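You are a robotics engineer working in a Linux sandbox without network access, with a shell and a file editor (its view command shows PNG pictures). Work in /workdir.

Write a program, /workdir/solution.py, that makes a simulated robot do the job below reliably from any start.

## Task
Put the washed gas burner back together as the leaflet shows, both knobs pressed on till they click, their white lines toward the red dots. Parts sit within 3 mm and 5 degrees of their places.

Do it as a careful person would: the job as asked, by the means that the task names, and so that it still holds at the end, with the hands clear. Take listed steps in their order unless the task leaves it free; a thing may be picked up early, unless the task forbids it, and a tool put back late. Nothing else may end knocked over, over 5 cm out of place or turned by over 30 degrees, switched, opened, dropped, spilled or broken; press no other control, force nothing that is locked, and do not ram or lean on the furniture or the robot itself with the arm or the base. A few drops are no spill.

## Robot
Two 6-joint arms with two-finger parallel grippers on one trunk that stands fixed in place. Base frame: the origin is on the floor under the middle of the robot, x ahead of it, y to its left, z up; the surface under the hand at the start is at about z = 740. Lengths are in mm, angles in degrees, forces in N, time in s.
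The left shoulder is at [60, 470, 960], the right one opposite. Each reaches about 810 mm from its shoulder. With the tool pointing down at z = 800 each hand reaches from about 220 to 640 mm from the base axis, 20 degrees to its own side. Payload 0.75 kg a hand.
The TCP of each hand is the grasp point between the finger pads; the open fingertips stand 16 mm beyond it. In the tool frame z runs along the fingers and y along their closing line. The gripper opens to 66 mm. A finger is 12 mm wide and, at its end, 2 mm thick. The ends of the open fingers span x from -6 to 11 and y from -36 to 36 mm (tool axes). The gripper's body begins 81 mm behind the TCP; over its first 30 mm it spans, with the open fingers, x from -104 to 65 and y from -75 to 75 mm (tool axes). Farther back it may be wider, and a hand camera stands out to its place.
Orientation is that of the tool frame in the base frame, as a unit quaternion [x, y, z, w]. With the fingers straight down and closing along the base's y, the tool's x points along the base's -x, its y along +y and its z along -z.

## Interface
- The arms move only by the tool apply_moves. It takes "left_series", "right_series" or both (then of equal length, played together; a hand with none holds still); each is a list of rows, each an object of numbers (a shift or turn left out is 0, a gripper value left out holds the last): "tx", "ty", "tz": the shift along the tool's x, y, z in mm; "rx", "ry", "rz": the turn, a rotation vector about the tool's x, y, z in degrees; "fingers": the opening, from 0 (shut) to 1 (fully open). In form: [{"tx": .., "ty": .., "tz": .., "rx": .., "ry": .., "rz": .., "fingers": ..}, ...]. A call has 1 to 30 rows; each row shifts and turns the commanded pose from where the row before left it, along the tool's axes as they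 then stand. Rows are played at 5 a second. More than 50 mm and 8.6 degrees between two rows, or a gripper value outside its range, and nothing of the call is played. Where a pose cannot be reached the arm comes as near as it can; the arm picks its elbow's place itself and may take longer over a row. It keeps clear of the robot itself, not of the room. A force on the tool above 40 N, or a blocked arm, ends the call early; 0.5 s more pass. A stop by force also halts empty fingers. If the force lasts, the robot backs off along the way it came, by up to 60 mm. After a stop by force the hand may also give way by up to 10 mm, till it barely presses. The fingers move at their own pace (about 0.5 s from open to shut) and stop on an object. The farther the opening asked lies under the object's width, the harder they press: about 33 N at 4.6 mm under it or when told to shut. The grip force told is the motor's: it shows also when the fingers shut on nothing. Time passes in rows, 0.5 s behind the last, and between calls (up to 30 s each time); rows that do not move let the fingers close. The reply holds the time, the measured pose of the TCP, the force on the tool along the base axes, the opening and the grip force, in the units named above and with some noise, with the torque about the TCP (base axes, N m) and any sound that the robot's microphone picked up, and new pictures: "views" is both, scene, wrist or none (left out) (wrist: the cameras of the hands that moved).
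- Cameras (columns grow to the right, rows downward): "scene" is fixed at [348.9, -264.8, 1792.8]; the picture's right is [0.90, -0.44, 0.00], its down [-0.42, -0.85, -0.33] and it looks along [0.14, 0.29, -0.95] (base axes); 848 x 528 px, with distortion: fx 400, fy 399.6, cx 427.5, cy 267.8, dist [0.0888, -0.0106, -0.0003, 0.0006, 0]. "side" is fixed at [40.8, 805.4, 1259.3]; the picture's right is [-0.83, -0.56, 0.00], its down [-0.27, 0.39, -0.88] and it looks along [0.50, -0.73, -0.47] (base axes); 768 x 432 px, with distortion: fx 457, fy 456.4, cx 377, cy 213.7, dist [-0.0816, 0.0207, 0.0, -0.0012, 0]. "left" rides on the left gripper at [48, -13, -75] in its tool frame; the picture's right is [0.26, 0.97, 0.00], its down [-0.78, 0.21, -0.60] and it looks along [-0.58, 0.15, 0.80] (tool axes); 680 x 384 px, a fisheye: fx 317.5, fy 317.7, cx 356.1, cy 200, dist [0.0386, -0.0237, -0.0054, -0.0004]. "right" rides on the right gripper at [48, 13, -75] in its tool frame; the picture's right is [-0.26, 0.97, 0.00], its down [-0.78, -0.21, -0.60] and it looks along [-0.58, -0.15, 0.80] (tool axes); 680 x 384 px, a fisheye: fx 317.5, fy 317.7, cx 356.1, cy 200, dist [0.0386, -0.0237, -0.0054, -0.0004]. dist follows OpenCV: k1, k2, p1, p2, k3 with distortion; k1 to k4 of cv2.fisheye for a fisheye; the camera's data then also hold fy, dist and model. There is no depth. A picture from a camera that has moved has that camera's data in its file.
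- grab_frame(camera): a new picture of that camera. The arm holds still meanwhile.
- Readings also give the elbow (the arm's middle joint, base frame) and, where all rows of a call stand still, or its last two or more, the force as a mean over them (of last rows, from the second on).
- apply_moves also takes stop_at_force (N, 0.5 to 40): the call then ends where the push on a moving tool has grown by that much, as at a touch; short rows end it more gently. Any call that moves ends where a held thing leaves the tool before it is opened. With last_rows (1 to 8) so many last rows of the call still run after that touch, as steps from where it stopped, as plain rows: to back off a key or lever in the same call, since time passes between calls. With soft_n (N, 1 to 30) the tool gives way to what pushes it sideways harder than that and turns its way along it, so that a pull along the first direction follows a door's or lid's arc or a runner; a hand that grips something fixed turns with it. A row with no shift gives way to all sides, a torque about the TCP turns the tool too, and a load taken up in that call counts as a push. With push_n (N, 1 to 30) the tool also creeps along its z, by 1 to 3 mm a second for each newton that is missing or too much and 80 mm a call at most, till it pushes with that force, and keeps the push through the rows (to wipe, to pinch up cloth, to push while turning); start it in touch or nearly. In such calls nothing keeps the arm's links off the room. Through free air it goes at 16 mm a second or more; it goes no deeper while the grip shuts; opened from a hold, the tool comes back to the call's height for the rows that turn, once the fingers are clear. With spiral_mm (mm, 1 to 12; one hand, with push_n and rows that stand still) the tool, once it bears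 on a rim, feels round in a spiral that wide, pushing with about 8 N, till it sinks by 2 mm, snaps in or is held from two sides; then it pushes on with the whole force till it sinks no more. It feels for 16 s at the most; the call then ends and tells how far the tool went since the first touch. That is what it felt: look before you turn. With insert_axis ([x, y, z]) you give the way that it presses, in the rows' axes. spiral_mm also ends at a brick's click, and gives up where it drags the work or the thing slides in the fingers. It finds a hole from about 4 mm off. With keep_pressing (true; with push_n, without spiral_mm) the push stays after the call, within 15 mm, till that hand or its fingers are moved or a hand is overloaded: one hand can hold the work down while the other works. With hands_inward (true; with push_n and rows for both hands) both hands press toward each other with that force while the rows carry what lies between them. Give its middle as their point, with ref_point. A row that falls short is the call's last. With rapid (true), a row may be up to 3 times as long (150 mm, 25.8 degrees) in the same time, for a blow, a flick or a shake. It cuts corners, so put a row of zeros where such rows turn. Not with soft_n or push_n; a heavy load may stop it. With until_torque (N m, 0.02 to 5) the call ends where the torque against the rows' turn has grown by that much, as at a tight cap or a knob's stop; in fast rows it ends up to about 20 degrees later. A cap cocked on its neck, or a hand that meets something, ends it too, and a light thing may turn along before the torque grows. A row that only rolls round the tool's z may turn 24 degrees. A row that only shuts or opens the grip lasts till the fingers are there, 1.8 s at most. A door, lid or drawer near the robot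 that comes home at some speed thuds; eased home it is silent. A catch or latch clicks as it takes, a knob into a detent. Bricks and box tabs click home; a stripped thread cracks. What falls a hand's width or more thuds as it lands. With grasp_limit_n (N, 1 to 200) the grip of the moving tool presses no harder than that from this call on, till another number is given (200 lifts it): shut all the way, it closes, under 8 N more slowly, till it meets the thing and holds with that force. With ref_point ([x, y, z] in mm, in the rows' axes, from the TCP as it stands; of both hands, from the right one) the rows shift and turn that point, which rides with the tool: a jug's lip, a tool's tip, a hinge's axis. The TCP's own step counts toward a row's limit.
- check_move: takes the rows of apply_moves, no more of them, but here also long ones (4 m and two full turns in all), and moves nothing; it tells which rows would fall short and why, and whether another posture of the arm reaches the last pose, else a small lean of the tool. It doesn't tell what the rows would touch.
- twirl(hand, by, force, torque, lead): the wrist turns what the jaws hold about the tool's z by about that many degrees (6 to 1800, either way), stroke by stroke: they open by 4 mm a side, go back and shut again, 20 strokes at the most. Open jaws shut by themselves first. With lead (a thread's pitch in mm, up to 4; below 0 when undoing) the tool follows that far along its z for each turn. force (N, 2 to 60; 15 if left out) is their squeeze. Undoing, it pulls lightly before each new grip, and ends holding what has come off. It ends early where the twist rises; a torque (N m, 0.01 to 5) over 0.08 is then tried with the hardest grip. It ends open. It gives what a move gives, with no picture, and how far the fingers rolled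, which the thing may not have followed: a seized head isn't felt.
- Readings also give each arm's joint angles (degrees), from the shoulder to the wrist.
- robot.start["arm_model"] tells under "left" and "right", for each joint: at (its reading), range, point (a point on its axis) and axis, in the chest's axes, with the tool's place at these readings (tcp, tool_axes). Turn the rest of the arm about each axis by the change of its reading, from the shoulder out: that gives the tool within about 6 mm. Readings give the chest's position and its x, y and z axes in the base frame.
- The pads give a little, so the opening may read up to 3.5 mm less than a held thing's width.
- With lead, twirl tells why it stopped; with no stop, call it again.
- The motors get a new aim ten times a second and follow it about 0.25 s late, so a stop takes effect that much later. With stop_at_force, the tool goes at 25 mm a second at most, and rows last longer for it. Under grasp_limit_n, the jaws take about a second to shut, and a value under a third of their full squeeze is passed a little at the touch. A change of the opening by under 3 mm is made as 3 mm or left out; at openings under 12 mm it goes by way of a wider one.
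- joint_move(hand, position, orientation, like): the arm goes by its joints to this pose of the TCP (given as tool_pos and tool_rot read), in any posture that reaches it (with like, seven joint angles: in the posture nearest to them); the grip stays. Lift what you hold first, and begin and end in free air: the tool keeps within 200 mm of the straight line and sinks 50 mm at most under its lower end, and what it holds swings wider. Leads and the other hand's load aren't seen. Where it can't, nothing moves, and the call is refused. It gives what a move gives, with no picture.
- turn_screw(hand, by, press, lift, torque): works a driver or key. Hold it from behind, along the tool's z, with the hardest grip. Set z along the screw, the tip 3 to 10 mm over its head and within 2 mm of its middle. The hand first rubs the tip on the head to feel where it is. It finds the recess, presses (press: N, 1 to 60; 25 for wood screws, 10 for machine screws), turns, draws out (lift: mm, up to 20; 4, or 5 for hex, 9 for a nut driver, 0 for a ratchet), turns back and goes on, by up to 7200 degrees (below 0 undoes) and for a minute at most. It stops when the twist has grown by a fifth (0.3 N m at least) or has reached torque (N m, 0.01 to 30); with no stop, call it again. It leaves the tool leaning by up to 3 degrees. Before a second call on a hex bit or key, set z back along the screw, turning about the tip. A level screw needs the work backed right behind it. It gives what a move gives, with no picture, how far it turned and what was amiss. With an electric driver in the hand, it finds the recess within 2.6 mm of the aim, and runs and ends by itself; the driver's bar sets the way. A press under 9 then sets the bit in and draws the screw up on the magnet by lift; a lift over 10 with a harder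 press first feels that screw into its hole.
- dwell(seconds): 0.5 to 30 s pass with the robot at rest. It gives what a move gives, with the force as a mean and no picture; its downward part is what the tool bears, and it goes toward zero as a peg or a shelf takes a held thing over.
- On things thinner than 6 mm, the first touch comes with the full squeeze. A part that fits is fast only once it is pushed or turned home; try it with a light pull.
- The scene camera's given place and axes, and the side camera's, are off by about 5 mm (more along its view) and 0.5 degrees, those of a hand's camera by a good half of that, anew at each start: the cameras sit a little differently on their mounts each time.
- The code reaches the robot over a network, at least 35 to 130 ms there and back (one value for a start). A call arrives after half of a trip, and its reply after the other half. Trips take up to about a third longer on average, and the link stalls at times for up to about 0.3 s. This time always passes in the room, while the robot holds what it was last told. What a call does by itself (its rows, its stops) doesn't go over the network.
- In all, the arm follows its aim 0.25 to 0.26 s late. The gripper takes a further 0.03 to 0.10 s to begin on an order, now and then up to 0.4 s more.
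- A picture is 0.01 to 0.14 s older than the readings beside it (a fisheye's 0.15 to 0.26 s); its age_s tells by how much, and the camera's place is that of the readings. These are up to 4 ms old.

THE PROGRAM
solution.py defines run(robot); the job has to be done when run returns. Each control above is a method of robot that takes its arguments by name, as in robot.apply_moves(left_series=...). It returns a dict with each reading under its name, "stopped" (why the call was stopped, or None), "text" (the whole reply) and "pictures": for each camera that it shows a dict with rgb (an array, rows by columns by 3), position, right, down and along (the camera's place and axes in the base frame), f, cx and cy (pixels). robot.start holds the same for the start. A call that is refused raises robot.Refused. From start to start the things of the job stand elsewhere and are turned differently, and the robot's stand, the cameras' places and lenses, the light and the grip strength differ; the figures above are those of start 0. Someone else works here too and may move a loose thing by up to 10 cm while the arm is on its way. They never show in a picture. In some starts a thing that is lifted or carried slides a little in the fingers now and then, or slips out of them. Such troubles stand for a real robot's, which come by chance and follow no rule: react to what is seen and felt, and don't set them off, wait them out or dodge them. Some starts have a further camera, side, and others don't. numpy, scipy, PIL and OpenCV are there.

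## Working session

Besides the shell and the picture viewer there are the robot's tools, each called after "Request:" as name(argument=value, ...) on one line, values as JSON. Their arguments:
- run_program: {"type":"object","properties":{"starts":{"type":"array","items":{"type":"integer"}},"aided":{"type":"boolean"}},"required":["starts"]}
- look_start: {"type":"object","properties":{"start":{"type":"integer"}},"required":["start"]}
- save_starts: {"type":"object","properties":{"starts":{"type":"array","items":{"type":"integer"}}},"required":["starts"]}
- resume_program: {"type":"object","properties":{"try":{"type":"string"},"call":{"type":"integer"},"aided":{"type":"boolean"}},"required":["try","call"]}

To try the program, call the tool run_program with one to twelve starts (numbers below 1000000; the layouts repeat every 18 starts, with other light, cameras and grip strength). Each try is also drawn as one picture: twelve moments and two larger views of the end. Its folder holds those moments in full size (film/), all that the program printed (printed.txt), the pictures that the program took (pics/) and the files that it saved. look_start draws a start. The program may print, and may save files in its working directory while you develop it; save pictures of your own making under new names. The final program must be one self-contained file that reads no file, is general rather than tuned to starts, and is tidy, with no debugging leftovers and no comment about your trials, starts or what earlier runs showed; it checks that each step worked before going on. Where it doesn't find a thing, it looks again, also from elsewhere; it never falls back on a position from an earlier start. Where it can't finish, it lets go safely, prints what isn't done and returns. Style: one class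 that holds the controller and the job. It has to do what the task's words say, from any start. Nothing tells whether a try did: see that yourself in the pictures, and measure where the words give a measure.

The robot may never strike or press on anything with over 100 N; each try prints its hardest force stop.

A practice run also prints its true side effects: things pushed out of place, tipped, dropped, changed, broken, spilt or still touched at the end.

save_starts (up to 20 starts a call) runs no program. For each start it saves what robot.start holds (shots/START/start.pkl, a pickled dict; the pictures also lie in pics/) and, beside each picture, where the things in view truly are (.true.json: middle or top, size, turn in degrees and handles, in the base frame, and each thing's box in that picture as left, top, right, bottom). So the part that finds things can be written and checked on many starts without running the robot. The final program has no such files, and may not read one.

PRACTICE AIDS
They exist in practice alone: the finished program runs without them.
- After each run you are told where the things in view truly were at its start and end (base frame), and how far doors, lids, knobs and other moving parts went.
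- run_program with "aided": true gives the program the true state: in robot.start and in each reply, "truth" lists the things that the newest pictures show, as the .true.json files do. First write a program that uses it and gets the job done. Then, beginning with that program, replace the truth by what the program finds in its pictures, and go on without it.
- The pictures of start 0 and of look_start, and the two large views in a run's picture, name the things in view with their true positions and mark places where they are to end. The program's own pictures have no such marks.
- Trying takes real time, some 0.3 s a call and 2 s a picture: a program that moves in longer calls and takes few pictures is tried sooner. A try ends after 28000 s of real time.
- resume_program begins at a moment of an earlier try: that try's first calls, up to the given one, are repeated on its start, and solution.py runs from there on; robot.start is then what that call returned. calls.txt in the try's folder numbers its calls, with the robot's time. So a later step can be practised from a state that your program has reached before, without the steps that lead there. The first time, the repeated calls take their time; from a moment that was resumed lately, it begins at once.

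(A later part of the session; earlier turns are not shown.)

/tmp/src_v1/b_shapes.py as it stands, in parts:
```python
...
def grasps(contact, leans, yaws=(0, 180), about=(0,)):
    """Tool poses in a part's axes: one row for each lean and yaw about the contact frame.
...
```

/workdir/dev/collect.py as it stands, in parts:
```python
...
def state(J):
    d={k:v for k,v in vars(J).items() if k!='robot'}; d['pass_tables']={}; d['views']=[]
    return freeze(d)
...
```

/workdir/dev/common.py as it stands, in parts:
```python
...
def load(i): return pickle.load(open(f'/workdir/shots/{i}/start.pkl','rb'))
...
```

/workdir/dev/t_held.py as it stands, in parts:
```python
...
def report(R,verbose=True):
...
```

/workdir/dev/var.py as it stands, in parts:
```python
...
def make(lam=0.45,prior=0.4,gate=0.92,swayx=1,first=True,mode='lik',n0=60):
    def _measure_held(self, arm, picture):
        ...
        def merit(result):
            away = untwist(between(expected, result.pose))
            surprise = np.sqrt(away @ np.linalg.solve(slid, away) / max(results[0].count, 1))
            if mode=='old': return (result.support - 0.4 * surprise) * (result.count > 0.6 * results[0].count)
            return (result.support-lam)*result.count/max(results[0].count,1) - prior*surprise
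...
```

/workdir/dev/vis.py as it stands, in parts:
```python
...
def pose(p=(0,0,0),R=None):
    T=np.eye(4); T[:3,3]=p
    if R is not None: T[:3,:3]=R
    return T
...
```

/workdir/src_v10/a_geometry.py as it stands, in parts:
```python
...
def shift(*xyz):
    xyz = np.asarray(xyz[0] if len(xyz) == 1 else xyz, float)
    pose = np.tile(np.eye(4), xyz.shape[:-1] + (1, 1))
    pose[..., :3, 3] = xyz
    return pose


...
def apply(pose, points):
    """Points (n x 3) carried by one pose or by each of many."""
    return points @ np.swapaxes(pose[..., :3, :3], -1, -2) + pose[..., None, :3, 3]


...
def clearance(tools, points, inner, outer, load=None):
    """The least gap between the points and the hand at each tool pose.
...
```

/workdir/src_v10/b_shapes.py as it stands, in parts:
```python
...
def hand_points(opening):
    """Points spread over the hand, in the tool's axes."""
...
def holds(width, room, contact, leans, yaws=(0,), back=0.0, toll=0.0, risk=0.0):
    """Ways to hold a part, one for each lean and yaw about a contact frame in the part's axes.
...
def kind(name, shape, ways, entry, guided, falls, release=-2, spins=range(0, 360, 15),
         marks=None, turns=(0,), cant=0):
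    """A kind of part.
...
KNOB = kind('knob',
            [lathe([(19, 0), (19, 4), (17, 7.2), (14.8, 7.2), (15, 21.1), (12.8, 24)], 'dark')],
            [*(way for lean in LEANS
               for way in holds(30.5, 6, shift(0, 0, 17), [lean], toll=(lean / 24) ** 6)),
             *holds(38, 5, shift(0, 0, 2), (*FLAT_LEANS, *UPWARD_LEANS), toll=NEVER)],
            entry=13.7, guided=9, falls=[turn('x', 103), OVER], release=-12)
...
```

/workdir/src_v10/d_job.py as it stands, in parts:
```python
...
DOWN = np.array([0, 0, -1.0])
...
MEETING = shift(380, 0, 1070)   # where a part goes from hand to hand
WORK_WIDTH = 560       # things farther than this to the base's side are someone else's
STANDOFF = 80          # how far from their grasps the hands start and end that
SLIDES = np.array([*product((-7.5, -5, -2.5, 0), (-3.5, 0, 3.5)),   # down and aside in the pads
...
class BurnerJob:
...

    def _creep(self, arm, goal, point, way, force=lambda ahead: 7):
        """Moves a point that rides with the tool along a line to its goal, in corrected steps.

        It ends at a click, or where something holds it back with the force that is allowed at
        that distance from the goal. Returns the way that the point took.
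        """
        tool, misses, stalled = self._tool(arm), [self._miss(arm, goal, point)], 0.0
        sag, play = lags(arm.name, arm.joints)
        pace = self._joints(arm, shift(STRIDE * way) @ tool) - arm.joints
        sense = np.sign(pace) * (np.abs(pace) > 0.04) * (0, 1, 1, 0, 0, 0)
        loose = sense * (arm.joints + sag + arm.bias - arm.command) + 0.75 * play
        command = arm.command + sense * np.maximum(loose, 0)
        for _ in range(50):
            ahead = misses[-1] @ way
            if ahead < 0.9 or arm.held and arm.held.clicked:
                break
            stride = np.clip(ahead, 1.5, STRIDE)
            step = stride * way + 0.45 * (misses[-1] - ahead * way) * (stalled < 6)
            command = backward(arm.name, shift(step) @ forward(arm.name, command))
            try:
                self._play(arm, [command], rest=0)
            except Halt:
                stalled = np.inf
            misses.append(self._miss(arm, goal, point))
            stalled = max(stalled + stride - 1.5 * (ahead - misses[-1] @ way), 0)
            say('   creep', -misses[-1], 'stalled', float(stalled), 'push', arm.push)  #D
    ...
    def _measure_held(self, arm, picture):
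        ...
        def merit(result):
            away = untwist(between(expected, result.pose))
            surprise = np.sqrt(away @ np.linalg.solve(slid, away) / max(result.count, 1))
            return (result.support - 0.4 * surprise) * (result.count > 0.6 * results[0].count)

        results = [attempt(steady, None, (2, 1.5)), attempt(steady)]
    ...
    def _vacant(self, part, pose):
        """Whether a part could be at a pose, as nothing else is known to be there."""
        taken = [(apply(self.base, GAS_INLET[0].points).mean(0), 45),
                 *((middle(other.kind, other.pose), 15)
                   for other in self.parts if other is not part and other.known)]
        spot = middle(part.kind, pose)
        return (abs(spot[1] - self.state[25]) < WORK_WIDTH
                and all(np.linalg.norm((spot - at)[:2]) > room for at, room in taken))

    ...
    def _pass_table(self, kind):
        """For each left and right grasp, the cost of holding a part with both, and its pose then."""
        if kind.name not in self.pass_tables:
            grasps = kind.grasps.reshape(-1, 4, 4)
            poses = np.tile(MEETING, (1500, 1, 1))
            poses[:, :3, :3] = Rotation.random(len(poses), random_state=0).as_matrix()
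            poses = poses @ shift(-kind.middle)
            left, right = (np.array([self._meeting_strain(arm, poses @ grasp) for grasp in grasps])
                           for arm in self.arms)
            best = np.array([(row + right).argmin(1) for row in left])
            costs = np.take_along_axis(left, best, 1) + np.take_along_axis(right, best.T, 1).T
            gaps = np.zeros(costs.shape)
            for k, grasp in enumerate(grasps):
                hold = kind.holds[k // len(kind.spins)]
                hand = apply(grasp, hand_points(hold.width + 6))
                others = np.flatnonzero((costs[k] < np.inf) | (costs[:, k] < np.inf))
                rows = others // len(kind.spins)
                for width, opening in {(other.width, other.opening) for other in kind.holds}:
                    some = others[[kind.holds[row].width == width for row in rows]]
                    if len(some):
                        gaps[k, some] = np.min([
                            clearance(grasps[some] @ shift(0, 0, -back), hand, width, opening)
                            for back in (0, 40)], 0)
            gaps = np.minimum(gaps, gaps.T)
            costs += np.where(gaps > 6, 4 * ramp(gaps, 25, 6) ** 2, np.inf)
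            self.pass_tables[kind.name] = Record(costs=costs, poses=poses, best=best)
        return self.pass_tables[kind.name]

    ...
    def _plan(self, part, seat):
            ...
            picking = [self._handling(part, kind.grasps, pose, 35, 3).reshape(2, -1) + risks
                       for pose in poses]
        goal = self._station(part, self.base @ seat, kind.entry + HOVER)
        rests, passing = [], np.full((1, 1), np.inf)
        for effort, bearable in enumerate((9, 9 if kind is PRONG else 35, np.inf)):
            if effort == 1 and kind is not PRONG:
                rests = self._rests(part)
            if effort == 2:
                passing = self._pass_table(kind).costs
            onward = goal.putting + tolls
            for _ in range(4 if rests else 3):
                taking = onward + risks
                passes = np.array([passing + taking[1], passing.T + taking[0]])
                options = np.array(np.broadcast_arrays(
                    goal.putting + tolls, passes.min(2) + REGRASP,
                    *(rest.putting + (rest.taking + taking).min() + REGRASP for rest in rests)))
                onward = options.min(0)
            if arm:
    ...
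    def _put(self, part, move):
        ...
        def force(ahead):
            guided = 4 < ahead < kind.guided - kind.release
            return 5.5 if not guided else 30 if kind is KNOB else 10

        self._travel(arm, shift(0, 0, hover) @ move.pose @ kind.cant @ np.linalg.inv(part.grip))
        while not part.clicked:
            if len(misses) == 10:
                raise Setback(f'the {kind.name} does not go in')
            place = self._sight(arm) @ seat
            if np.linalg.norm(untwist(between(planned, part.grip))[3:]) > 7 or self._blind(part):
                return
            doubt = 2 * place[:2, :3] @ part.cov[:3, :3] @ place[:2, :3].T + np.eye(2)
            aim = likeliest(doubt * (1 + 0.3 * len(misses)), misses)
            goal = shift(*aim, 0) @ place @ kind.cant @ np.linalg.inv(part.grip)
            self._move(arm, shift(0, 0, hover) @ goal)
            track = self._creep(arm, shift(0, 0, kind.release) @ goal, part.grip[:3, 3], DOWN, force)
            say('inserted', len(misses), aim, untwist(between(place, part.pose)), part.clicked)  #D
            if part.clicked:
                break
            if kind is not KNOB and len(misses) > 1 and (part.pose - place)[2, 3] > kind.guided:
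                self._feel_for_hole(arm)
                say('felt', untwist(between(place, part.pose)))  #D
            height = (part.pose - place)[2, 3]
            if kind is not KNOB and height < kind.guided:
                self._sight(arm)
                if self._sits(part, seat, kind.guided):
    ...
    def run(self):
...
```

```bash
cd /workdir/dev; export OMP_NUM_THREADS=1 OPENBLAS_NUM_THREADS=1; cat /tmp/collect.log | tail -5; ls data | grep 022; time python - <<'E'
from var import *
run('old')
print('v10'); report(run('v10',['prong'],make(mode='old')))
E
```

```text
022_start209 49

real	26m10.561s
user	40m12.525s
sys	0m5.899s
022_start200.held
022_start200.pkl
022_start202.held
022_start202.pkl
022_start203.held
022_start203.pkl
022_start204.held
022_start204.pkl
022_start205.held
022_start205.pkl
022_start206.held
022_start206.pkl
022_start207.held
022_start207.pkl
022_start208.held
022_start208.pkl
022_start209.held
022_start209.pkl
v10
pan prong 461 near 196 rms near [0.99 0.95 1.84 1.25 1.11] all [1.39 1.6  2.   1.15 1.18] bad 23 near 11
    t14 536 3 154 N [-1.7 -1.3 -4.4 -1.1 -0.7] moved [ 1.2  0.   1.1  0.1  1.8 -0.1] [0.67, 0.76, 211]
    t14 675 3 7 N [-2.5 -2.   0.9  3.4  0.5] moved [-0.1  0.1 -0.6  0.5 -4.  -0.2] [0.8, 0.89, 96]
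    184 591 1 117   [-2.2  4.1 -1.2  2.1 -4.3] moved [ 0.4  0.3 -0.2  0.3 -0.9  0.2] [0.97, 0.97, 153]
    184 953 0 174   [-2.7  1.   8.9  0.1 -0.7] moved [ 2.6  0.  -2.7  0.1  0.1  0.4] [0.55, 0.64, 190]
    184 1248 0 4   [-3.1  6.   3.7 -0.9  0. ] moved [ 3.2 -0.3  0.8 -0.1 -0.4  0. ] [0.49, 0.92, 150]
    184 1251 1 4 N [ 0.4 -0.   3.7 -0.7 -0.5] moved [-0.1  0.   0.1  0.2  0.1  0.2] [0.97, 0.97, 119]
    185 1213 0 127   [-0.1  2.5  6.4 -1.7  0.7] moved [ 0.5  0.1 -3.8 -0.2 -2.6  0.3] [0.76, 0.88, 146]
    187 800 1 46 N [-0.6 -0.7  6.4 -2.2 -0.1] moved [-1.2  0.1 -3.5  0.4 -0.5  0.2] [0.79, 0.83, 131]
    187 815 2 46 N [-0.1  0.1  4.5 -0.6 -0.1] moved [ 0.4 -0.1  1.1  0.1 -0.6 -0.2] [0.91, 0.91, 107]
    197 606 0 168   [-2.7 -7.9 -0.5 -1.  -1.1] moved [-0.4  0.1  1.3  0.3 -0.6 -0.3] [0.92, 0.94, 304]
    197 648 1 133   [-2.2 -5.6 -2.   2.2  3.5] moved [-0.2  0.1  0.1  0.1  0.2  0.1] [0.93, 0.93, 99]
    200 612 3 181 N [-0.7  2.5  7.7 -1.5 -0.8] moved [ 4.  -0.1 -3.7 -0.4  0.3  0.1] [0.66, 0.73, 160]
    200 614 4 181 N [ 0.7  0.7 12.8  0.7 -0.6] moved [ 4.1 -0.1 -2.4  0.1 -2.2  0. ] [0.66, 0.73, 127]
    200 782 0 149   [ 4.7  9.6 -7.6 -0.1  0.9] moved [ 1.2 -0.4 -3.8  0.3 -0.  -0.1] [0.52, 0.78, 181]
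    200 784 1 149   [ 7.1  5.8 -6.3 -0.3  0.6] moved [ 1.2  0.2 -3.9 -0.  -0.6  0.3] [0.65, 0.75, 182]
    202 618 2 56 N [-1.8  0.8 -3.7  1.1  0.2] moved [ 2.9  0.1  1.1 -0.2  1.1  0. ] [0.88, 0.96, 96]
    202 724 0 413   [-6.5 -5.7  7.4 -2.9 -5.5] moved [-4.1  0.7 -0.9  6.8 19.   4.2] [0.28, 0.99, 154]
    203 620 1 169 N [ 2.7 -2.  -0.6  0.   2. ] moved [-0.1 -0.   0.2 -0.   0.3 -0.1] [0.95, 0.95, 198]
    204 636 1 367   [ 0.6  2.2 -2.1 -1.3  5.1] moved [-0.4  0.6 -0.8 -3.4  8.7 -1.3] [0.62, 0.74, 342]
    206 560 0 160   [ 1.7 -2.2  1.8 -2.7  4.8] moved [ 1.2  0.4 -0.5  0.2  2.2 -1.3] [0.6, 0.85, 307]
    206 576 2 160 N [ 1.2 -0.9  1.   2.2  4. ] moved [ 1.1  0.5  1.   0.8  3.  -1.7] [0.59, 0.89, 248]
    209 577 1 215 N [-0.  -0.1  3.9 -1.6  3.3] moved [-0.2  0.5  0.1  0.6 -0.2  0.1] [0.87, 0.87, 182]
    209 750 1 348   [-4.   3.6 -2.  -2.6 -7.5] moved [-0.2 -0.1  0.1  0.4  0.5 -0.1] [0.91, 0.94, 113]
real	2m45.729s
user	5m13.245s
sys	0m3.431s
```

```bash
cd /workdir/dev; export OMP_NUM_THREADS=1 OPENBLAS_NUM_THREADS=1; time python - <<'E'
from var import *
print('lik'); report(run('lik',['prong'],make(lam=0.45)))
print('lik3'); report(run('lik3',['prong'],make(lam=0.3,swayx=2)))
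E
```

```text
lik
pan prong 461 near 196 rms near [0.99 0.93 1.48 1.35 1.15] all [1.4  1.6  1.87 1.2  1.19] bad 21 near 9
    183 633 2 5 N [-0.6 -2.1  3.5  1.1  0.3] moved [-0.7  0.1 -3.5 -0.4  2.2 -0.6] [0.54, 0.89, 128]
    184 591 1 117   [-2.2  4.1 -1.2  2.1 -4.3] moved [ 0.4  0.3 -0.2  0.3 -1.   0.2] [0.97, 0.97, 154]
    184 953 0 174   [-2.7  1.   8.9  0.1 -0.7] moved [ 2.6  0.  -2.7  0.1  0.1  0.4] [0.55, 0.64, 190]
    184 1248 0 4   [-3.1  6.   3.7 -0.9  0. ] moved [ 3.2 -0.3  0.8 -0.1 -0.4  0. ] [0.49, 0.92, 150]
    184 1251 1 4 N [ 0.4 -0.   3.7 -0.7 -0.5] moved [-0.1  0.   0.1  0.2  0.1  0.2] [0.97, 0.97, 119]
    185 1213 0 127   [-0.1  2.5  6.4 -1.7  0.7] moved [ 0.5  0.1 -3.8 -0.2 -2.6  0.3] [0.76, 0.88, 146]
    187 815 2 46 N [ 0.1 -0.1  6.2  2.  -0.2] moved [-1.5  0.1 -3.   0.1 -2.2 -0.2] [0.86, 0.92, 118]
    197 606 0 168   [-2.7 -7.9 -0.5 -1.  -1.1] moved [-0.4  0.1  1.3  0.3 -0.6 -0.3] [0.92, 0.94, 304]
    197 648 1 133   [-2.4 -5.9 -1.9  2.3  3.6] moved [-0.3  0.1  0.4  0.1  0.2  0.1] [0.91, 0.92, 99]
    200 588 1 181 N [-0.2 -0.3  3.2  1.6  4. ] moved [ 1.   0.3 -0.8  1.1  3.7 -1.5] [0.72, 0.8, 289]
    200 612 3 181 N [ 1.4 -0.3  3.8  1.6 -0.7] moved [ 1.2 -0.4 -1.1 -0.9 -0.6  1.1] [0.5, 0.69, 208]
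    200 614 4 181 N [ 0.8 -0.1  4.8  3.7 -0.7] moved [-0.1 -0.1 -0.9 -0.1  2.7 -0. ] [0.63, 0.7, 248]
    200 782 0 149   [ 4.7  9.6 -7.6 -0.1  0.9] moved [ 1.2 -0.4 -3.8  0.3 -0.  -0.1] [0.52, 0.78, 181]
    200 784 1 149   [ 7.1  5.8 -6.3 -0.3  0.6] moved [ 1.2  0.2 -3.9 -0.  -0.6  0.3] [0.65, 0.75, 182]
    202 724 0 413   [-6.5 -5.7  7.4 -2.9 -5.5] moved [-4.1  0.7 -0.9  6.8 19.   4.2] [0.28, 0.99, 154]
    203 620 1 169 N [ 2.7 -2.  -0.6  0.   2. ] moved [-0.1 -0.   0.2 -0.   0.3 -0.1] [0.95, 0.95, 198]
    204 636 1 367   [ 0.3  1.2 -3.4  0.1  4.5] moved [-0.4 -0.7  1.1  0.5  1.5  0. ] [0.59, 0.74, 362]
    206 560 0 160   [ 1.7 -2.2  1.8 -2.7  4.8] moved [ 1.2  0.4 -0.5  0.2  2.2 -1.3] [0.6, 0.85, 307]
    206 576 2 160 N [ 1.2 -0.9  1.   2.2  4. ] moved [-1.2  0.6  1.3  0.8 -0.8 -1.8] [0.58, 0.87, 250]
    209 577 1 215 N [ 0.  -0.1  3.8 -1.6  3.3] moved [-0.2  0.5  0.1  0.6 -0.3  0.1] [0.87, 0.86, 189]
    209 750 1 348   [-4.   3.6 -2.  -2.6 -7.5] moved [-0.2 -0.1  0.1  0.4  0.5 -0.1] [0.91, 0.94, 113]
lik3
pan prong 461 near 196 rms near [1.   0.92 1.54 1.4  1.25] all [1.4  1.59 1.93 1.25 1.2 ] bad 26 near 12
    t14 870 2 5 N [-1.9  0.3  3.9 -0.8  0.9] moved [-0.2 -0.2 -3.2  0.3 -0.4 -0. ] [0.8, 0.9, 124]
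    180 700 2 154 N [ 0.5 -1.2  0.6  2.6 -3.2] moved [ 1.7  0.1 -3.   0.3  7.8  1.6] [0.87, 0.85, 203]
    184 591 1 117   [-2.5  4.2 -0.7  1.7 -3.7] moved [ 0.4 -0.2  0.  -0.3 -0.7  0.2] [0.97, 0.97, 155]
    184 645 0 153   [-3.3  5.1  3.3  0.1 -0.6] moved [ 6.7  0.2  3.6  0.3 -2.1 -0.1] [0.18, 0.92, 312]
    184 953 0 174   [-2.9  2.4  7.1 -1.  -0.4] moved [ 0.7  0.1 -1.7  0.1  1.3  0.1] [0.55, 0.57, 221]
    184 986 4 174 N [ 1.9 -1.4  0.  -2.9 -4.5] moved [-0.4 -0.6 -2.1 -3.1 -2.9  1.9] [0.63, 0.79, 175]
    184 1248 0 4   [-3.1  5.9  3.7 -0.9  0. ] moved [ 3.2 -0.3  0.8 -0.1 -0.5  0. ] [0.53, 0.92, 149]
    185 1213 0 127   [-0.2  2.6  6.1 -1.9  0.8] moved [ 0.4  0.1 -3.7 -0.3 -2.8  0.5] [0.78, 0.88, 147]
    187 396 0 155   [ 1.5  0.7 10.3  0.1 -2. ] moved [ 3.2 -0.3  4.9  0.3  3.7 -1. ] [0.57, 0.66, 177]
    187 456 2 155 N [ 2.6  2.   0.9  1.7 -1.6] moved [-0.3 -0.1 -0.2  1.2  4.8  1.5] [0.85, 0.95, 152]
    187 815 2 46 N [-0.1  0.2  6.4  1.7 -0. ] moved [-1.3  0.1 -2.9 -0.2 -2.5 -0.5] [0.78, 0.92, 115]
    197 606 0 168   [-2.7 -7.9 -0.4 -1.4 -1.8] moved [-0.5  0.1  1.5  0.8 -0.6 -0.2] [0.91, 0.96, 303]
    197 648 1 133   [-2.6 -6.2 -1.8  2.4  3.7] moved [-0.2  0.1  0.2  0.1  0.1  0.1] [0.91, 0.91, 100]
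    200 588 1 181 N [ 0.2 -0.8  2.5  1.3  3.7] moved [ 0.7  0.3  0.   0.8  2.9 -1.4] [0.73, 0.73, 302]
    200 614 4 181 N [ 0.   0.6  4.4  2.3 -0.5] moved [ 0.7 -0.1 -1.2  0.1  4.1 -0.3] [0.67, 0.72, 247]
    200 782 0 149   [ 4.3  8.5 -6.6 -0.1  0.8] moved [ 1.2 -0.4 -5.3  0.3  0.1  0. ] [0.5, 0.76, 181]
    200 808 0 170   [ 5.4  5.  -4.   4.8 -0.8] moved [ 1.9 -0.2  1.3 -0.6  5.7  0.3] [0.48, 0.66, 225]
    202 724 0 413   [-8.2 -5.5  9.4 -1.2 -2. ] moved [-3.6  0.4 -1.9  5.1 19.   2.9] [0.28, 0.96, 161]
    203 620 1 169 N [ 2.9 -2.2 -0.6  0.1  2.6] moved [-0.1 -0.   0.2 -0.2  0.5 -0.5] [0.94, 0.94, 200]
    204 636 1 367   [ 0.2  1.8 -1.6  0.1  3.4] moved [-0.3  1.2  0.7  0.6  0.6  0.1] [0.61, 0.73, 355]
    205 454 1 155 N [ 1.2  1.9  0.1  0.1 -3.2] moved [ 0.2  0.3 -1.1  0.4  0.8  0.7] [0.76, 0.85, 215]
    206 560 0 160   [ 1.5 -2.1  2.4 -3.2  5. ] moved [ 1.4  0.3 -1.   0.3  2.7 -1.5] [0.66, 0.85, 306]
    206 562 1 160 N [1.  0.  1.  0.1 3.4] moved [-0.6 -0.6 -0.7  0.4 -2.6  1.2] [0.55, 0.81, 296]
    206 576 2 160 N [ 1.2 -0.8  1.1  2.2  4.1] moved [ 1.   0.5  1.1  0.6  2.9 -1.7] [0.63, 0.86, 244]
    209 577 1 215 N [-0.   0.1  3.9 -1.7  3.5] moved [-0.2  0.2 -0.9  1.3 -0.8  0.2] [0.85, 0.88, 184]
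    209 750 1 348   [-4.   3.6 -2.  -2.6 -7.5] moved [-0.2 -0.1  0.1  0.4  0.5 -0.1] [0.91, 0.94, 113]
real	4m53.072s
user	9m13.403s
sys	0m4.982s
```

```bash
cd /workdir/dev; export OMP_NUM_THREADS=1 OPENBLAS_NUM_THREADS=1; time python - <<'E'
from var import *
K=['bowl','tube','head','ring','crown','cap','knob']
print('v10'); report(run('v10o',K,make(mode='old')))
print('lik'); report(run('liko',K,make(lam=0.45)))
E
```

```text
v10
burner cap 84 near 58 rms near [0.94 1.04 0.9  1.34 0.  ] all [0.94 1.14 0.89 1.39 0.  ] bad 1 near 1
    rt1 497 3 257 N [-1.4 -3.1  0.2 -0.8  0. ] moved [ 0.1  0.  -0.2 -0.   0.1  0. ] [0.66, 0.67, 100]
burner crown 70 near 44 rms near [0.69 0.51 0.57 0.91 0.  ] all [0.81 0.67 0.61 0.82 0.  ] bad 0 near 0
burner head 71 near 44 rms near [0.47 0.6  1.12 0.53 0.  ] all [0.51 0.67 1.07 0.54 0.  ] bad 0 near 0
drip bowl 71 near 48 rms near [0.49 0.67 0.58 0.47 0.  ] all [0.54 0.95 0.68 0.48 0.  ] bad 0 near 0
flame ring 74 near 46 rms near [0.38 0.57 0.58 0.52 0.  ] all [0.86 0.89 0.64 0.49 0.  ] bad 0 near 0
knob 203 near 103 rms near [0.58 1.1  0.75 1.31 1.02] all [ 0.96  1.09  0.91  1.25 34.83] bad 33 near 3
    rt1 1039 0 317   [-0.7 -1.   0.   0.7 78.7] moved [ 0.1  0.1  0.1 -0.  -0.1 -0.1] [0.75, 0.75, 182]
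    rt1 1042 1 317   [  1.2  -1.   -1.2  -1.6 119.9] moved [-0.7 -0.1  2.2  0.   1.4 -0. ] [0.67, 0.8, 177]
    rt1 1063 0 128   [-0.4 -1.  -0.4  2.2  9.6] moved [ -2.2  -0.5  -1.2  19.2  -1.5 120.3] [0.31, 0.87, 168]
    rt1 1164 1 197 N [ 0.1  0.6 -0.2  0.3 -3.6] moved [ 0.   0.1 -0.2 -0.2  0.4  0.1] [0.75, 0.75, 189]
    rt1 1166 2 197 N [ 0.1  0.1 -0.1  0.3 -3.7] moved [ 0.   0.  -0.1  0.   0.1 -0. ] [0.72, 0.72, 189]
    t10 886 0 569   [  1.2  -0.4  -0.9  -0.8 -55.8] moved [-0.1  0.   0.2  0.  -0.5  0. ] [1.0, 1.0, 94]
    t10 889 1 569   [ -0.7   0.7  -1.6   0.5 -84.7] moved [ 0.  -0.2 -0.   0.  -0.2  0. ] [0.9, 0.92, 93]
    t10 910 0 111   [  3.4   1.   -4.9  -2.  104. ] moved [   1.3    0.5    3.3    3.1   -2.  -123. ] [0.5, 0.83, 157]
    t13 881 1 190 N [-0.4 -0.8  2.9  4.1  3.1] moved [ 0.3 -0.3 -1.  -1.3 -2.4 -2.5] [0.73, 0.81, 169]
    t14 988 0 506   [  -0.2    1.6    0.8   -0.1 -114. ] moved [ 0.7  0.4 -0.8  0.3  0.8 -0.6] [0.76, 0.81, 133]
    t14 991 1 506   [ 4.  -2.2 -0.7  0.5 42.5] moved [ 0.  -0.1 -0.2 -0.3  0.   0.5] [0.91, 0.93, 135]
    t14 1014 2 506   [ 3.9 -2.2 -1.2 -0.2 31. ] moved [ 0.  -0.1 -0.   0.1 -0.  -0.1] [0.87, 0.87, 137]
    t14 1034 0 42   [-2.6 -0.3 -0.3 -2.  31.6] moved [ 2.  -0.7  0.1  0.8  1.  -0.1] [0.55, 0.91, 127]
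    182 810 0 474   [  0.1   0.2  -0.4   0.4 -86.3] moved [-1.8 -0.1 -0.5 -0.1 -0.9 -0.2] [0.22, 0.96, 146]
    182 813 1 474   [  -1.1   -0.6   -0.7    0.3 -106. ] moved [-0.1  0.   0.1  0.1  0.3  0.2] [0.93, 0.93, 144]
    182 835 0 81   [ 2.2 -0.5 -1.  -1.9 14.6] moved [ -0.4   0.1   3.6   7.   -1.7 -40.5] [0.4, 0.8, 144]
    202 876 0 418   [  0.6  -1.5  -0.4  -0.2 112.4] moved [ 0.2  0.1  0.3  0.  -1.3 -0. ] [0.75, 0.95, 149]
    202 904 1 580   [ 1.3  4.3 -0.6 -0.  49.3] moved [ 0.1 -0.1 -0.3 -0.1  0.6 -0. ] [0.88, 0.91, 133]
    202 925 0 82   [-3.8  3.8 -0.8  1.9 47.7] moved [ 0.8  0.2  0.9 -0.2 -1.2 -0.4] [0.86, 0.91, 161]
    204 778 0 588   [  0.4   0.4  -2.3   0.3 -95.9] moved [-0.4  0.1  0.6  0.  -0.9  0. ] [0.89, 0.96, 148]
    204 781 1 588   [  0.9  -1.    1.2  -0.5 -93.7] moved [ 0.1 -0.   0.   0.  -0.4  0. ] [0.87, 0.89, 150]
    204 803 0 120   [   0.2   -1.2   -2.1   -2.8 -125.8] moved [ -0.8   0.2   0.2 -13.6  -0.8 -82.5] [0.82, 0.85, 169]
    206 769 0 510   [  -0.8    1.4   -0.7    1.3 -141.2] moved [-0.1  0.   0.1 -0.  -0.8  0. ] [0.93, 0.94, 102]
    206 772 1 510   [  1.8  -1.9  -1.   -0.3 -19.9] moved [ 0.1 -0.  -0.1 -0.   1.6  0.1] [0.9, 0.92, 100]
    206 793 0 143   [ -2.6  -1.   -2.    0.1 -15.7] moved [ -0.1   0.1  -1.1  -1.9  -0.6 -11.3] [0.81, 0.84, 168]
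    206 840 0 465   [ -1.    1.3  -0.1  -0.2 114.4] moved [-0.6 -0.   0.2 -0.  -1.1 -0.1] [0.92, 0.92, 132]
    206 844 1 465   [ 1.8 -2.4  0.1  1.  19.7] moved [-0.  -0.   0.2 -0.   0.6 -0.1] [0.85, 0.85, 131]
    206 866 0 63   [-2.5 -1.7 -1.3  2.2 18.8] moved [-0.5 -0.4  0.4  0.4 -0.9 -0.4] [0.83, 0.83, 127]
    207 995 0 474   [ 1.8 -0.4  0.   0.1 90.2] moved [-0.7 -0.   0.1 -0.1 -0.6 -0.3] [0.91, 0.95, 138]
    207 998 1 474   [ 0.  -1.8  0.3  1.  90.1] moved [-0.3  0.2  0.3  0.1  0.7  0.4] [0.91, 0.93, 141]
    208 859 0 587   [  0.1   0.4  -1.5  -1.  169.7] moved [-0.4  0.1  0.3  0.2 -0.1  0. ] [0.99, 0.99, 140]
    208 862 1 587   [  -2.6   -1.1   -2.9   -0.3 -139.8] moved [ 0.   0.   0.1 -0.1 -0.2 -0. ] [0.91, 0.92, 141]
    208 883 0 126   [   1.6    0.5   -0.1   -0.9 -136. ] moved [-2.4 -0.1  2.5  1.6 -0.3  8.8] [0.46, 0.84, 167]
mixer tube 163 near 101 rms near [0.54 0.62 0.93 1.25 0.  ] all [0.79 1.08 0.92 1.08 0.  ] bad 2 near 2
    t14 243 1 294 N [0.8 1.9 4.4 2.6 0. ] moved [ 1.4 -0.5 -3.4 -0.2  3.1 -0.2] [0.75, 0.91, 67]
    208 237 3 215 N [-0.1  0.  -0.7 -4.8  0. ] moved [ 0.3  0.1 -0.3 -0.1  0.2  0.1] [0.83, 0.89, 46]
lik
burner cap 84 near 58 rms near [0.96 1.09 2.15 1.28 0.  ] all [0.97 1.17 1.84 1.34 0.  ] bad 3 near 3
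    rt1 497 3 257 N [-1.4 -3.1  0.2 -0.8  0. ] moved [ 0.1  0.  -0.2 -0.   0.1  0. ] [0.66, 0.67, 100]
    183 350 1 24 N [ 0.5  1.4 10.5 -0.5  0. ] moved [ 7.8 -0.1 -9.5 -0.   1.6 -0. ] [0.88, 0.75, 59]
    183 361 2 24 N [-0.3  0.8 10.6 -0.4  0. ] moved [-0.1  0.  -0.  -0.   0.1 -0. ] [0.93, 0.93, 30]
burner crown 70 near 44 rms near [0.75 0.52 1.2  0.91 0.  ] all [0.84 0.67 1.04 0.82 0.  ] bad 1 near 1
    207 365 2 121 N [2.2 0.2 7.  1.3 0. ] moved [-1.9 -0.5 -7.4  0.2 -0.7 -0. ] [0.0, 0.59, 22]
burner head 71 near 44 rms near [0.47 0.6  1.12 0.53 0.  ] all [0.51 0.67 1.07 0.54 0.  ] bad 0 near 0
drip bowl 71 near 48 rms near [0.5  0.63 0.57 0.48 0.  ] all [0.53 0.92 0.67 0.48 0.  ] bad 0 near 0
flame ring 74 near 46 rms near [0.38 0.57 0.88 0.57 0.  ] all [0.86 0.9  0.83 0.53 0.  ] bad 1 near 1
    209 269 2 287 N [ 0.   0.7 -4.6 -1.3  0. ] moved [ 2.5 -0.3  3.4  0.3 -0.7 -0.5] [0.38, 0.58, 207]
knob 203 near 103 rms near [0.62 1.7  0.95 1.32 1.8 ] all [ 0.98  1.41  1.    1.26 34.85] bad 35 near 5
    rt1 1039 0 317   [-0.8 -1.   0.   0.7 78.6] moved [ 0.1  0.1  0.1 -0.  -0.1 -0.1] [0.75, 0.74, 184]
    rt1 1042 1 317   [  1.2  -1.   -1.2  -1.6 119.9] moved [-0.7 -0.1  2.2  0.   1.5 -0.1] [0.67, 0.8, 177]
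    rt1 1063 0 128   [-0.4 -1.  -0.4  2.2  9.6] moved [ -2.2  -0.5  -1.2  19.2  -1.5 120.3] [0.31, 0.87, 168]
    rt1 1164 1 197 N [ 0.1  0.6 -0.2  0.3 -3.6] moved [ 0.   0.1 -0.2 -0.2  0.4  0.1] [0.75, 0.75, 189]
    rt1 1166 2 197 N [ 0.1  0.1 -0.1  0.3 -3.7] moved [ 0.   0.  -0.1  0.   0.1 -0. ] [0.72, 0.72, 189]
    rt1 1223 2 42 N [-0.8 12.6 -3.5  2.7 15.1] moved [ 0.  0. -0.  0. -0. -0.] [0.07, 0.0, 0]
    t10 886 0 569   [  1.2  -0.4  -0.9  -0.8 -55.8] moved [-0.1  0.   0.2  0.  -0.5  0. ] [1.0, 1.0, 94]
    t10 889 1 569   [ -0.7   0.7  -1.6   0.5 -84.7] moved [ 0.  -0.2 -0.   0.  -0.2  0. ] [0.9, 0.92, 93]
    t10 910 0 111   [  3.4   1.   -4.9  -2.  104. ] moved [   1.3    0.5    3.3    3.2   -2.  -123. ] [0.5, 0.83, 159]
    t14 957 4 79 N [ 2.  -3.8  3.7  1.5  0.9] moved [ 3.  -0.6 -4.1  0.3  1.4 -0.1] [0.89, 0.84, 161]
    t14 988 0 506   [  -0.1    1.5    1.1   -0.1 -114.4] moved [ 0.8  0.2 -1.1  0.1  0.8 -0.2] [0.76, 0.78, 136]
    t14 991 1 506   [ 4.1 -2.1 -0.5  0.5 42.4] moved [ 0.  -0.  -0.  -0.   0.1  0.1] [0.87, 0.93, 136]
    t14 1014 2 506   [ 3.9 -2.  -1.2 -0.2 31.1] moved [ 0.   0.1 -0.   0.  -0.  -0. ] [0.83, 0.88, 134]
    t14 1034 0 42   [-2.6 -0.3 -0.3 -2.  31.6] moved [ 2.  -0.7  0.1  0.8  1.  -0.1] [0.55, 0.91, 127]
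    182 810 0 474   [  0.1   0.2  -0.4   0.4 -86.3] moved [-1.8 -0.1 -0.5 -0.1 -0.9 -0.2] [0.22, 0.96, 146]
    182 813 1 474   [  -1.1   -0.6   -0.7    0.3 -106. ] moved [-0.1  0.   0.1  0.1  0.3  0.2] [0.93, 0.93, 144]
    182 835 0 81   [ 2.2 -0.5 -1.  -1.9 14.6] moved [ -0.4   0.1   3.6   7.   -1.7 -40.5] [0.4, 0.8, 144]
    202 876 0 418   [  0.6  -1.5  -0.4  -0.2 112.4] moved [ 0.2  0.1  0.3  0.  -1.3 -0. ] [0.75, 0.95, 149]
    202 904 1 580   [ 1.3  4.3 -0.6 -0.  49.3] moved [ 0.1 -0.1 -0.3 -0.1  0.6 -0. ] [0.88, 0.91, 133]
    202 925 0 82   [-3.8  3.8 -0.8  1.9 47.7] moved [ 0.8  0.2  0.9 -0.2 -1.2 -0.4] [0.86, 0.91, 161]
    204 778 0 588   [  0.4   0.4  -2.4   0.3 -95.9] moved [-0.5  0.1  0.7 -0.  -1.  -0. ] [0.89, 0.95, 151]
    204 781 1 588   [  0.9  -0.9   1.2  -0.4 -93.6] moved [ 0.1 -0.  -0.2  0.1 -0.   0. ] [0.88, 0.89, 148]
    204 803 0 120   [   0.2   -1.2   -2.1   -2.8 -125.8] moved [ -0.8   0.2   0.2 -13.6  -0.8 -82.5] [0.82, 0.85, 169]
    206 769 0 510   [  -0.8    1.4   -0.7    1.3 -141.2] moved [-0.1  0.   0.1 -0.  -0.8  0. ] [0.93, 0.94, 102]
    206 772 1 510   [  2.   -0.8  -0.5   2.  -20. ] moved [ 0.3  0.1 -1.6 -0.1 -0.7  0.2] [0.9, 0.9, 133]
    206 793 0 143   [ -2.6  -1.   -2.    0.1 -15.7] moved [ -0.1   0.1  -1.1  -1.9  -0.6 -11.3] [0.81, 0.84, 168]
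    206 840 0 465   [ -1.    1.3  -0.1  -0.2 114.4] moved [-0.6 -0.   0.2 -0.  -1.1 -0.1] [0.92, 0.92, 132]
    206 844 1 465   [ 1.8 -2.4  0.1  1.  19.7] moved [-0.  -0.   0.2 -0.   0.6 -0.1] [0.85, 0.85, 131]
    206 866 0 63   [-2.5 -1.7 -1.3  2.2 18.8] moved [-0.5 -0.4  0.4  0.4 -0.9 -0.4] [0.83, 0.83, 127]
    207 995 0 474   [ 1.8 -0.4  0.   0.1 90.2] moved [-0.7 -0.   0.1 -0.1 -0.6 -0.3] [0.91, 0.95, 138]
    207 998 1 474   [ 0.  -1.8  0.3  1.  90.1] moved [-0.3  0.2  0.3  0.1  0.7  0.4] [0.91, 0.93, 141]
    208 821 3 54 N [-0.3 -0.3 -3.5  1.5 -0.1] moved [-0.6  0.4  3.5 -0.2 -5.3 -0.3] [0.72, 0.82, 127]
    208 859 0 587   [  0.1   0.4  -1.5  -1.  169.7] moved [-0.4  0.1  0.3  0.2 -0.1  0. ] [0.99, 0.99, 140]
    208 862 1 587   [  -2.6   -1.1   -2.9   -0.3 -139.8] moved [ 0.   0.   0.1 -0.1 -0.2 -0. ] [0.91, 0.92, 141]
    208 883 0 126   [   1.6    0.5   -0.1   -0.9 -136. ] moved [-2.4 -0.1  2.5  1.6 -0.3  8.8] [0.46, 0.84, 167]
mixer tube 163 near 101 rms near [0.54 0.64 0.93 1.55 0.  ] all [0.79 1.09 0.92 1.34 0.  ] bad 5 near 4
    t14 243 1 294 N [0.8 1.9 4.4 2.6 0. ] moved [ 1.4 -0.5 -3.4 -0.2  3.1 -0.2] [0.75, 0.91, 67]
    185 217 1 558 N [-0.1  0.5 -0.2  4.6  0. ] moved [-0.6 -0.1 -0.3  0.   4.9 -0. ] [0.87, 0.97, 39]
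    185 236 3 558 N [-0.2  1.1  0.2 -4.6  0. ] moved [ 0.1  0.  -0.1  0.  -0.2 -0. ] [1.0, 1.0, 41]
    208 237 3 215 N [-0.1  0.  -0.7 -4.8  0. ] moved [ 0.3  0.1 -0.3 -0.1  0.2  0.1] [0.83, 0.89, 46]
    208 259 0 570   [ 1.4 -1.3  0.2  4.2  0. ] moved [ 0.3  0.2  1.  -0.   3.6  0.1] [0.88, 0.92, 59]
real	7m22.342s
user	13m58.646s
sys	0m6.048s
```

```bash
cd /workdir/dev; export OMP_NUM_THREADS=1 OPENBLAS_NUM_THREADS=1; python - <<'E'
import re
s=open('var.py').read()
s=s.replace("""            if mode=='old':""","""            if mode=='hyb':
                surprise = np.sqrt(away @ np.linalg.solve(slid, away) / max(result.count, 1))
                return (result.support - lam) * min((result.count + 1) / (results[0].count + 1), 1) - prior * surprise
            if mode=='old':""")
open('var.py','w').write(s)
E
time python - <<'E' | grep -v "^    ....\?.... . [3-5][0-9][0-9]   \[.*[0-9][0-9]\.[0-9 ]\] moved"
from var import *
print('hyb'); report(run('hyb',[],make(lam=0.4,mode='hyb')))
E
```

```text
hyb
burner cap 84 near 58 rms near [0.95 1.08 0.9  1.32 0.  ] all [0.97 1.17 0.88 1.37 0.  ] bad 1 near 1
    rt1 497 3 257 N [-1.4 -3.1  0.2 -0.8  0. ] moved [ 0.1  0.  -0.2 -0.   0.1  0. ] [0.66, 0.67, 100]
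burner crown 70 near 44 rms near [0.74 0.51 1.2  0.93 0.  ] all [0.84 0.67 1.04 0.83 0.  ] bad 1 near 1
    207 365 2 121 N [2.2 0.2 7.  1.3 0. ] moved [-1.9 -0.5 -7.4  0.2 -0.7 -0. ] [0.0, 0.59, 22]
burner head 71 near 44 rms near [0.47 0.6  1.12 0.53 0.  ] all [0.51 0.67 1.07 0.54 0.  ] bad 0 near 0
drip bowl 71 near 48 rms near [0.49 0.64 0.56 0.47 0.  ] all [0.53 0.92 0.67 0.48 0.  ] bad 0 near 0
flame ring 74 near 46 rms near [0.38 0.56 0.58 0.52 0.  ] all [0.86 0.89 0.64 0.5  0.  ] bad 0 near 0
knob 203 near 103 rms near [0.59 1.66 0.87 1.35 1.8 ] all [ 0.96  1.4   0.96  1.27 34.84] bad 33 near 3
    rt1 1063 0 128   [-0.4 -1.  -0.4  2.2  9.6] moved [ -2.2  -0.5  -1.2  19.2  -1.5 120.3] [0.31, 0.87, 168]
    rt1 1164 1 197 N [ 0.1  0.6 -0.2  0.3 -3.6] moved [ 0.   0.1 -0.2 -0.2  0.4  0.1] [0.75, 0.75, 189]
    rt1 1166 2 197 N [ 0.1  0.1 -0.1  0.3 -3.7] moved [ 0.   0.  -0.1  0.   0.1 -0. ] [0.72, 0.72, 189]
    rt1 1223 2 42 N [-0.8 12.6 -3.5  2.7 15.1] moved [ 0.  0. -0.  0. -0. -0.] [0.07, 0.0, 0]
    t10 910 0 111   [  3.4   1.   -4.9  -2.  104. ] moved [   1.3    0.5    3.3    3.1   -2.  -123. ] [0.5, 0.83, 157]
    t14 1034 0 42   [-2.6 -0.3 -0.3 -2.  31.6] moved [ 2.  -0.7  0.1  0.8  1.  -0.1] [0.55, 0.91, 127]
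    182 835 0 81   [ 2.2 -0.5 -1.  -1.9 14.6] moved [ -0.4   0.1   3.6   7.   -1.7 -40.5] [0.4, 0.8, 144]
    202 925 0 82   [-3.8  3.8 -0.8  1.9 47.7] moved [ 0.8  0.2  0.9 -0.2 -1.2 -0.4] [0.86, 0.91, 161]
    204 803 0 120   [   0.2   -1.2   -2.1   -2.8 -125.8] moved [ -0.8   0.2   0.2 -13.6  -0.8 -82.5] [0.82, 0.85, 169]
    206 793 0 143   [ -2.6  -1.   -2.    0.1 -15.7] moved [ -0.1   0.1  -1.1  -1.9  -0.6 -11.3] [0.81, 0.84, 168]
    206 866 0 63   [-2.5 -1.7 -1.3  2.2 18.8] moved [-0.5 -0.4  0.4  0.4 -0.9 -0.4] [0.83, 0.83, 127]
    208 883 0 126   [   1.6    0.5   -0.1   -0.9 -136. ] moved [-2.4 -0.1  2.5  1.6 -0.3  8.8] [0.46, 0.84, 167]
mixer tube 163 near 101 rms near [0.54 0.61 0.93 1.26 0.  ] all [0.79 1.08 0.92 1.09 0.  ] bad 2 near 2
    t14 243 1 294 N [0.8 1.9 4.4 2.6 0. ] moved [ 1.4 -0.5 -3.4 -0.2  3.1 -0.2] [0.75, 0.91, 67]
    208 237 3 215 N [-0.1  0.  -0.7 -4.8  0. ] moved [ 0.3  0.1 -0.3 -0.1  0.2  0.1] [0.83, 0.89, 46]
pan prong 461 near 196 rms near [0.97 0.92 1.49 1.28 1.12] all [1.41 1.6  1.89 1.17 1.16] bad 20 near 8
    rt1 766 4 46 N [ 0.5  0.2  4.7 -1.7  0.1] moved [-1.7  0.1 -4.   0.   0.4  0.1] [0.59, 0.72, 72]
    183 633 2 5 N [-0.5 -2.1  3.7  0.9  0.3] moved [-0.7  0.1 -3.6 -0.4  2.  -0.6] [0.54, 0.9, 126]
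    184 591 1 117   [-2.2  4.1 -1.2  2.1 -4.3] moved [ 0.4  0.3 -0.2  0.3 -0.9  0.2] [0.97, 0.97, 153]
    184 953 0 174   [-2.7  1.   8.9  0.1 -0.7] moved [ 2.6  0.  -2.7  0.1  0.1  0.4] [0.55, 0.64, 190]
    184 1248 0 4   [-3.1  6.   3.7 -0.9  0. ] moved [ 3.2 -0.3  0.8 -0.1 -0.4  0. ] [0.49, 0.92, 150]
    184 1251 1 4 N [ 0.4 -0.   3.7 -0.7 -0.5] moved [-0.1  0.   0.1  0.2  0.1  0.2] [0.97, 0.97, 119]
    185 1213 0 127   [-0.1  2.5  6.4 -1.7  0.7] moved [ 0.5  0.1 -3.8 -0.2 -2.6  0.3] [0.76, 0.88, 146]
    187 800 1 46 N [-0.6 -0.7  6.4 -2.2 -0.1] moved [-1.2  0.1 -3.5  0.4 -0.5  0.2] [0.79, 0.83, 131]
    187 815 2 46 N [-0.1  0.1  4.5 -0.6 -0.1] moved [ 0.4 -0.1  1.1  0.1 -0.6 -0.2] [0.91, 0.91, 107]
    197 606 0 168   [-2.7 -7.9 -0.5 -1.  -1.1] moved [-0.4  0.1  1.3  0.3 -0.6 -0.3] [0.92, 0.94, 304]
    197 648 1 133   [-2.4 -5.9 -1.9  2.3  3.6] moved [-0.3  0.1  0.4  0.1  0.2  0.1] [0.91, 0.92, 99]
    200 782 0 149   [ 4.7  9.6 -7.6 -0.1  0.9] moved [ 1.2 -0.4 -3.8  0.3 -0.  -0.1] [0.52, 0.78, 181]
    200 784 1 149   [ 7.1  5.8 -6.3 -0.3  0.6] moved [ 1.2  0.2 -3.9 -0.  -0.6  0.3] [0.65, 0.75, 182]
    202 724 0 413   [-8.2 -5.5  9.4 -1.2 -2. ] moved [-3.6  0.4 -1.9  5.1 19.   2.9] [0.28, 0.96, 161]
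    203 620 1 169 N [ 2.7 -2.  -0.6  0.   2. ] moved [-0.1 -0.   0.2 -0.   0.3 -0.1] [0.95, 0.95, 198]
    204 636 1 367   [ 0.6  2.2 -2.1 -1.3  5.1] moved [-0.4  0.6 -0.8 -3.4  8.7 -1.3] [0.62, 0.74, 342]
    206 560 0 160   [ 1.7 -2.2  1.8 -2.7  4.8] moved [ 1.2  0.4 -0.5  0.2  2.2 -1.3] [0.6, 0.85, 307]
    206 576 2 160 N [ 1.2 -0.9  1.   2.2  4. ] moved [ 1.1  0.5  1.   0.8  3.  -1.7] [0.59, 0.89, 248]
    209 577 1 215 N [-0.  -0.1  3.9 -1.6  3.3] moved [-0.2  0.5  0.1  0.6 -0.2  0.1] [0.87, 0.87, 182]
    209 750 1 348   [-4.   3.6 -2.  -2.6 -7.5] moved [-0.2 -0.1  0.1  0.4  0.5 -0.1] [0.91, 0.94, 113]
real	5m59.321s
user	11m17.455s
sys	0m4.221s
```

```bash
cd /workdir; python - <<'E'
p='src/d_job.py'; s=open(p).read()
def rep(a,b):
    global s
    assert s.count(a)==1,(s.count(a),a); s=s.replace(a,b)
rep("""            return (result.support - 0.4 * surprise) * (result.count > 0.6 * results[0].count)
""","""            shown = min(result.count / max(results[0].count, 1), 1)
            return result.support * np.sqrt(shown) - 0.4 * surprise
""")
rep("""    def _creep(self, arm, goal, point, way, force=lambda ahead: 7):
        \"\"\"Moves a point that rides with the tool along a line to its goal, in corrected steps.

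        It ends at a click, or where something holds it back with the force that is allowed at
        that distance from the goal. Returns the way that the point took.
        \"\"\"
""","""    def _creep(self, arm, goal, point, way, force=lambda ahead: 7, aside=lambda ahead: 0):
        \"\"\"Moves a point that rides with the tool along a line to its goal, in corrected steps.

        It ends at a click, or where something holds it back with the force that is allowed at
        that distance from the goal; likewise it may keep aside. Returns the way that it took.
        \"\"\"
""")
rep("""0.45 * (misses[-1] - ahead * way) * (stalled < 6)""","""0.45 * (misses[-1] - ahead * way + aside(ahead)) * (stalled < 6)""")
rep("""            return 5.5 if not guided else 30 if kind is KNOB else 10
""","""            return 5.5 if not guided else 30 if kind is KNOB else 10

        def aside(ahead):
            return -kind.hug * move.pose[:3, 0] * (ahead < kind.guided)
""")
rep("""            track = self._creep(arm, shift(0, 0, kind.release) @ goal, part.grip[:3, 3], DOWN, force)
""","""            track = self._creep(arm, shift(0, 0, kind.release) @ goal, part.grip[:3, 3], DOWN,
                                force, aside)
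""")
rep("""            for k, grasp in enumerate(grasps):
                hold = kind.holds[k // len(kind.spins)]
                hand = apply(grasp, hand_points(hold.width + 6))
                others = np.flatnonzero((costs[k] < np.inf) | (costs[:, k] < np.inf))
                rows = others // len(kind.spins)
                for width, opening in {(other.width, other.opening) for other in kind.holds}:
                    some = others[[kind.holds[row].width == width for row in rows]]
                    if len(some):
                        gaps[k, some] = np.min([
                            clearance(grasps[some] @ shift(0, 0, -back), hand, width, opening)
                            for back in (0, 40)], 0)
""","""            for k, grasp in enumerate(grasps):
                gaps[k] = hand_gaps(kind, grasp, kind.holds[k // len(kind.spins)].width,
                                    np.minimum(costs[k], costs[:, k]) < np.inf)
""")
rep("""                passing = self._pass_table(kind).costs
""","""                passing = self._pass_table(kind).costs.copy()
                if arm:
                    own = (passing, passing.T)[arm.index][part.grasp]
                    gaps = hand_gaps(kind, np.linalg.inv(part.grip), part.hold.width, own < np.inf)
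                    own[gaps < 4] = np.inf
""")
rep("""WORK_WIDTH = 560       # things farther than this to the base's side are someone else's
""","""WORK_AREA = (530, 150), (330, 690)   # its middle and half its size; beyond lie another job's things
""")
rep("""        return (abs(spot[1] - self.state[25]) < WORK_WIDTH
""","""        return (spot[1] > min(self.state[25], 0) - 545
""")
open(p,'w').write(s)
E
grep -n "WORK_\|def _places" -A0 src/d_job.py; python - <<'E'
import json,glob
import numpy as np
for f in sorted(glob.glob('/workdir/shots/*/pics/*scene*.true.json'))[:18]:
    d=json.load(open(f)); T=d if isinstance(d,list) else d.get('things',d)
    b=[t for t in T if t['name']=='boiling ring'][0]
    print(f.split('/')[3],b['centre'][:2] if 'centre' in b else b, [(t['name'][:12],t.get('centre',t.get('middle'))[:2]) for t in T if t['name'] not in ('boiling ring','drip bowl','mixer tube','burner head','flame ring','burner crown','burner cap','pan prong','gas knob') and 'cream' not in t['name']])
E
```

```text
11:WORK_AREA = (530, 150), (330, 690)   # its middle and half its size; beyond lie another job's things
--
655:    def _places(self, part):
--
660:            poses = self._sightings(part, self._overview(), centre, (330, WORK_WIDTH), 20)
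0 [526.0, 70.0] []
1 [467.0, 96.0] []
10 [450.0, -32.0] []
11 [568.0, 65.0] []
12 [469.0, 100.0] []
13 [461.0, -37.0] []
14 [422.0, 133.0] []
15 [443.0, 55.0] []
16 [430.0, 58.0] []
17 [470.0, -37.0] []
2 [539.0, -57.0] []
3 [475.0, -8.0] []
4 [475.0, 111.0] []
5 [489.0, 1.0] []
6 [470.0, -47.0] []
7 [475.0, 107.0] []
8 [465.0, 55.0] []
9 [443.0, -56.0] []
```

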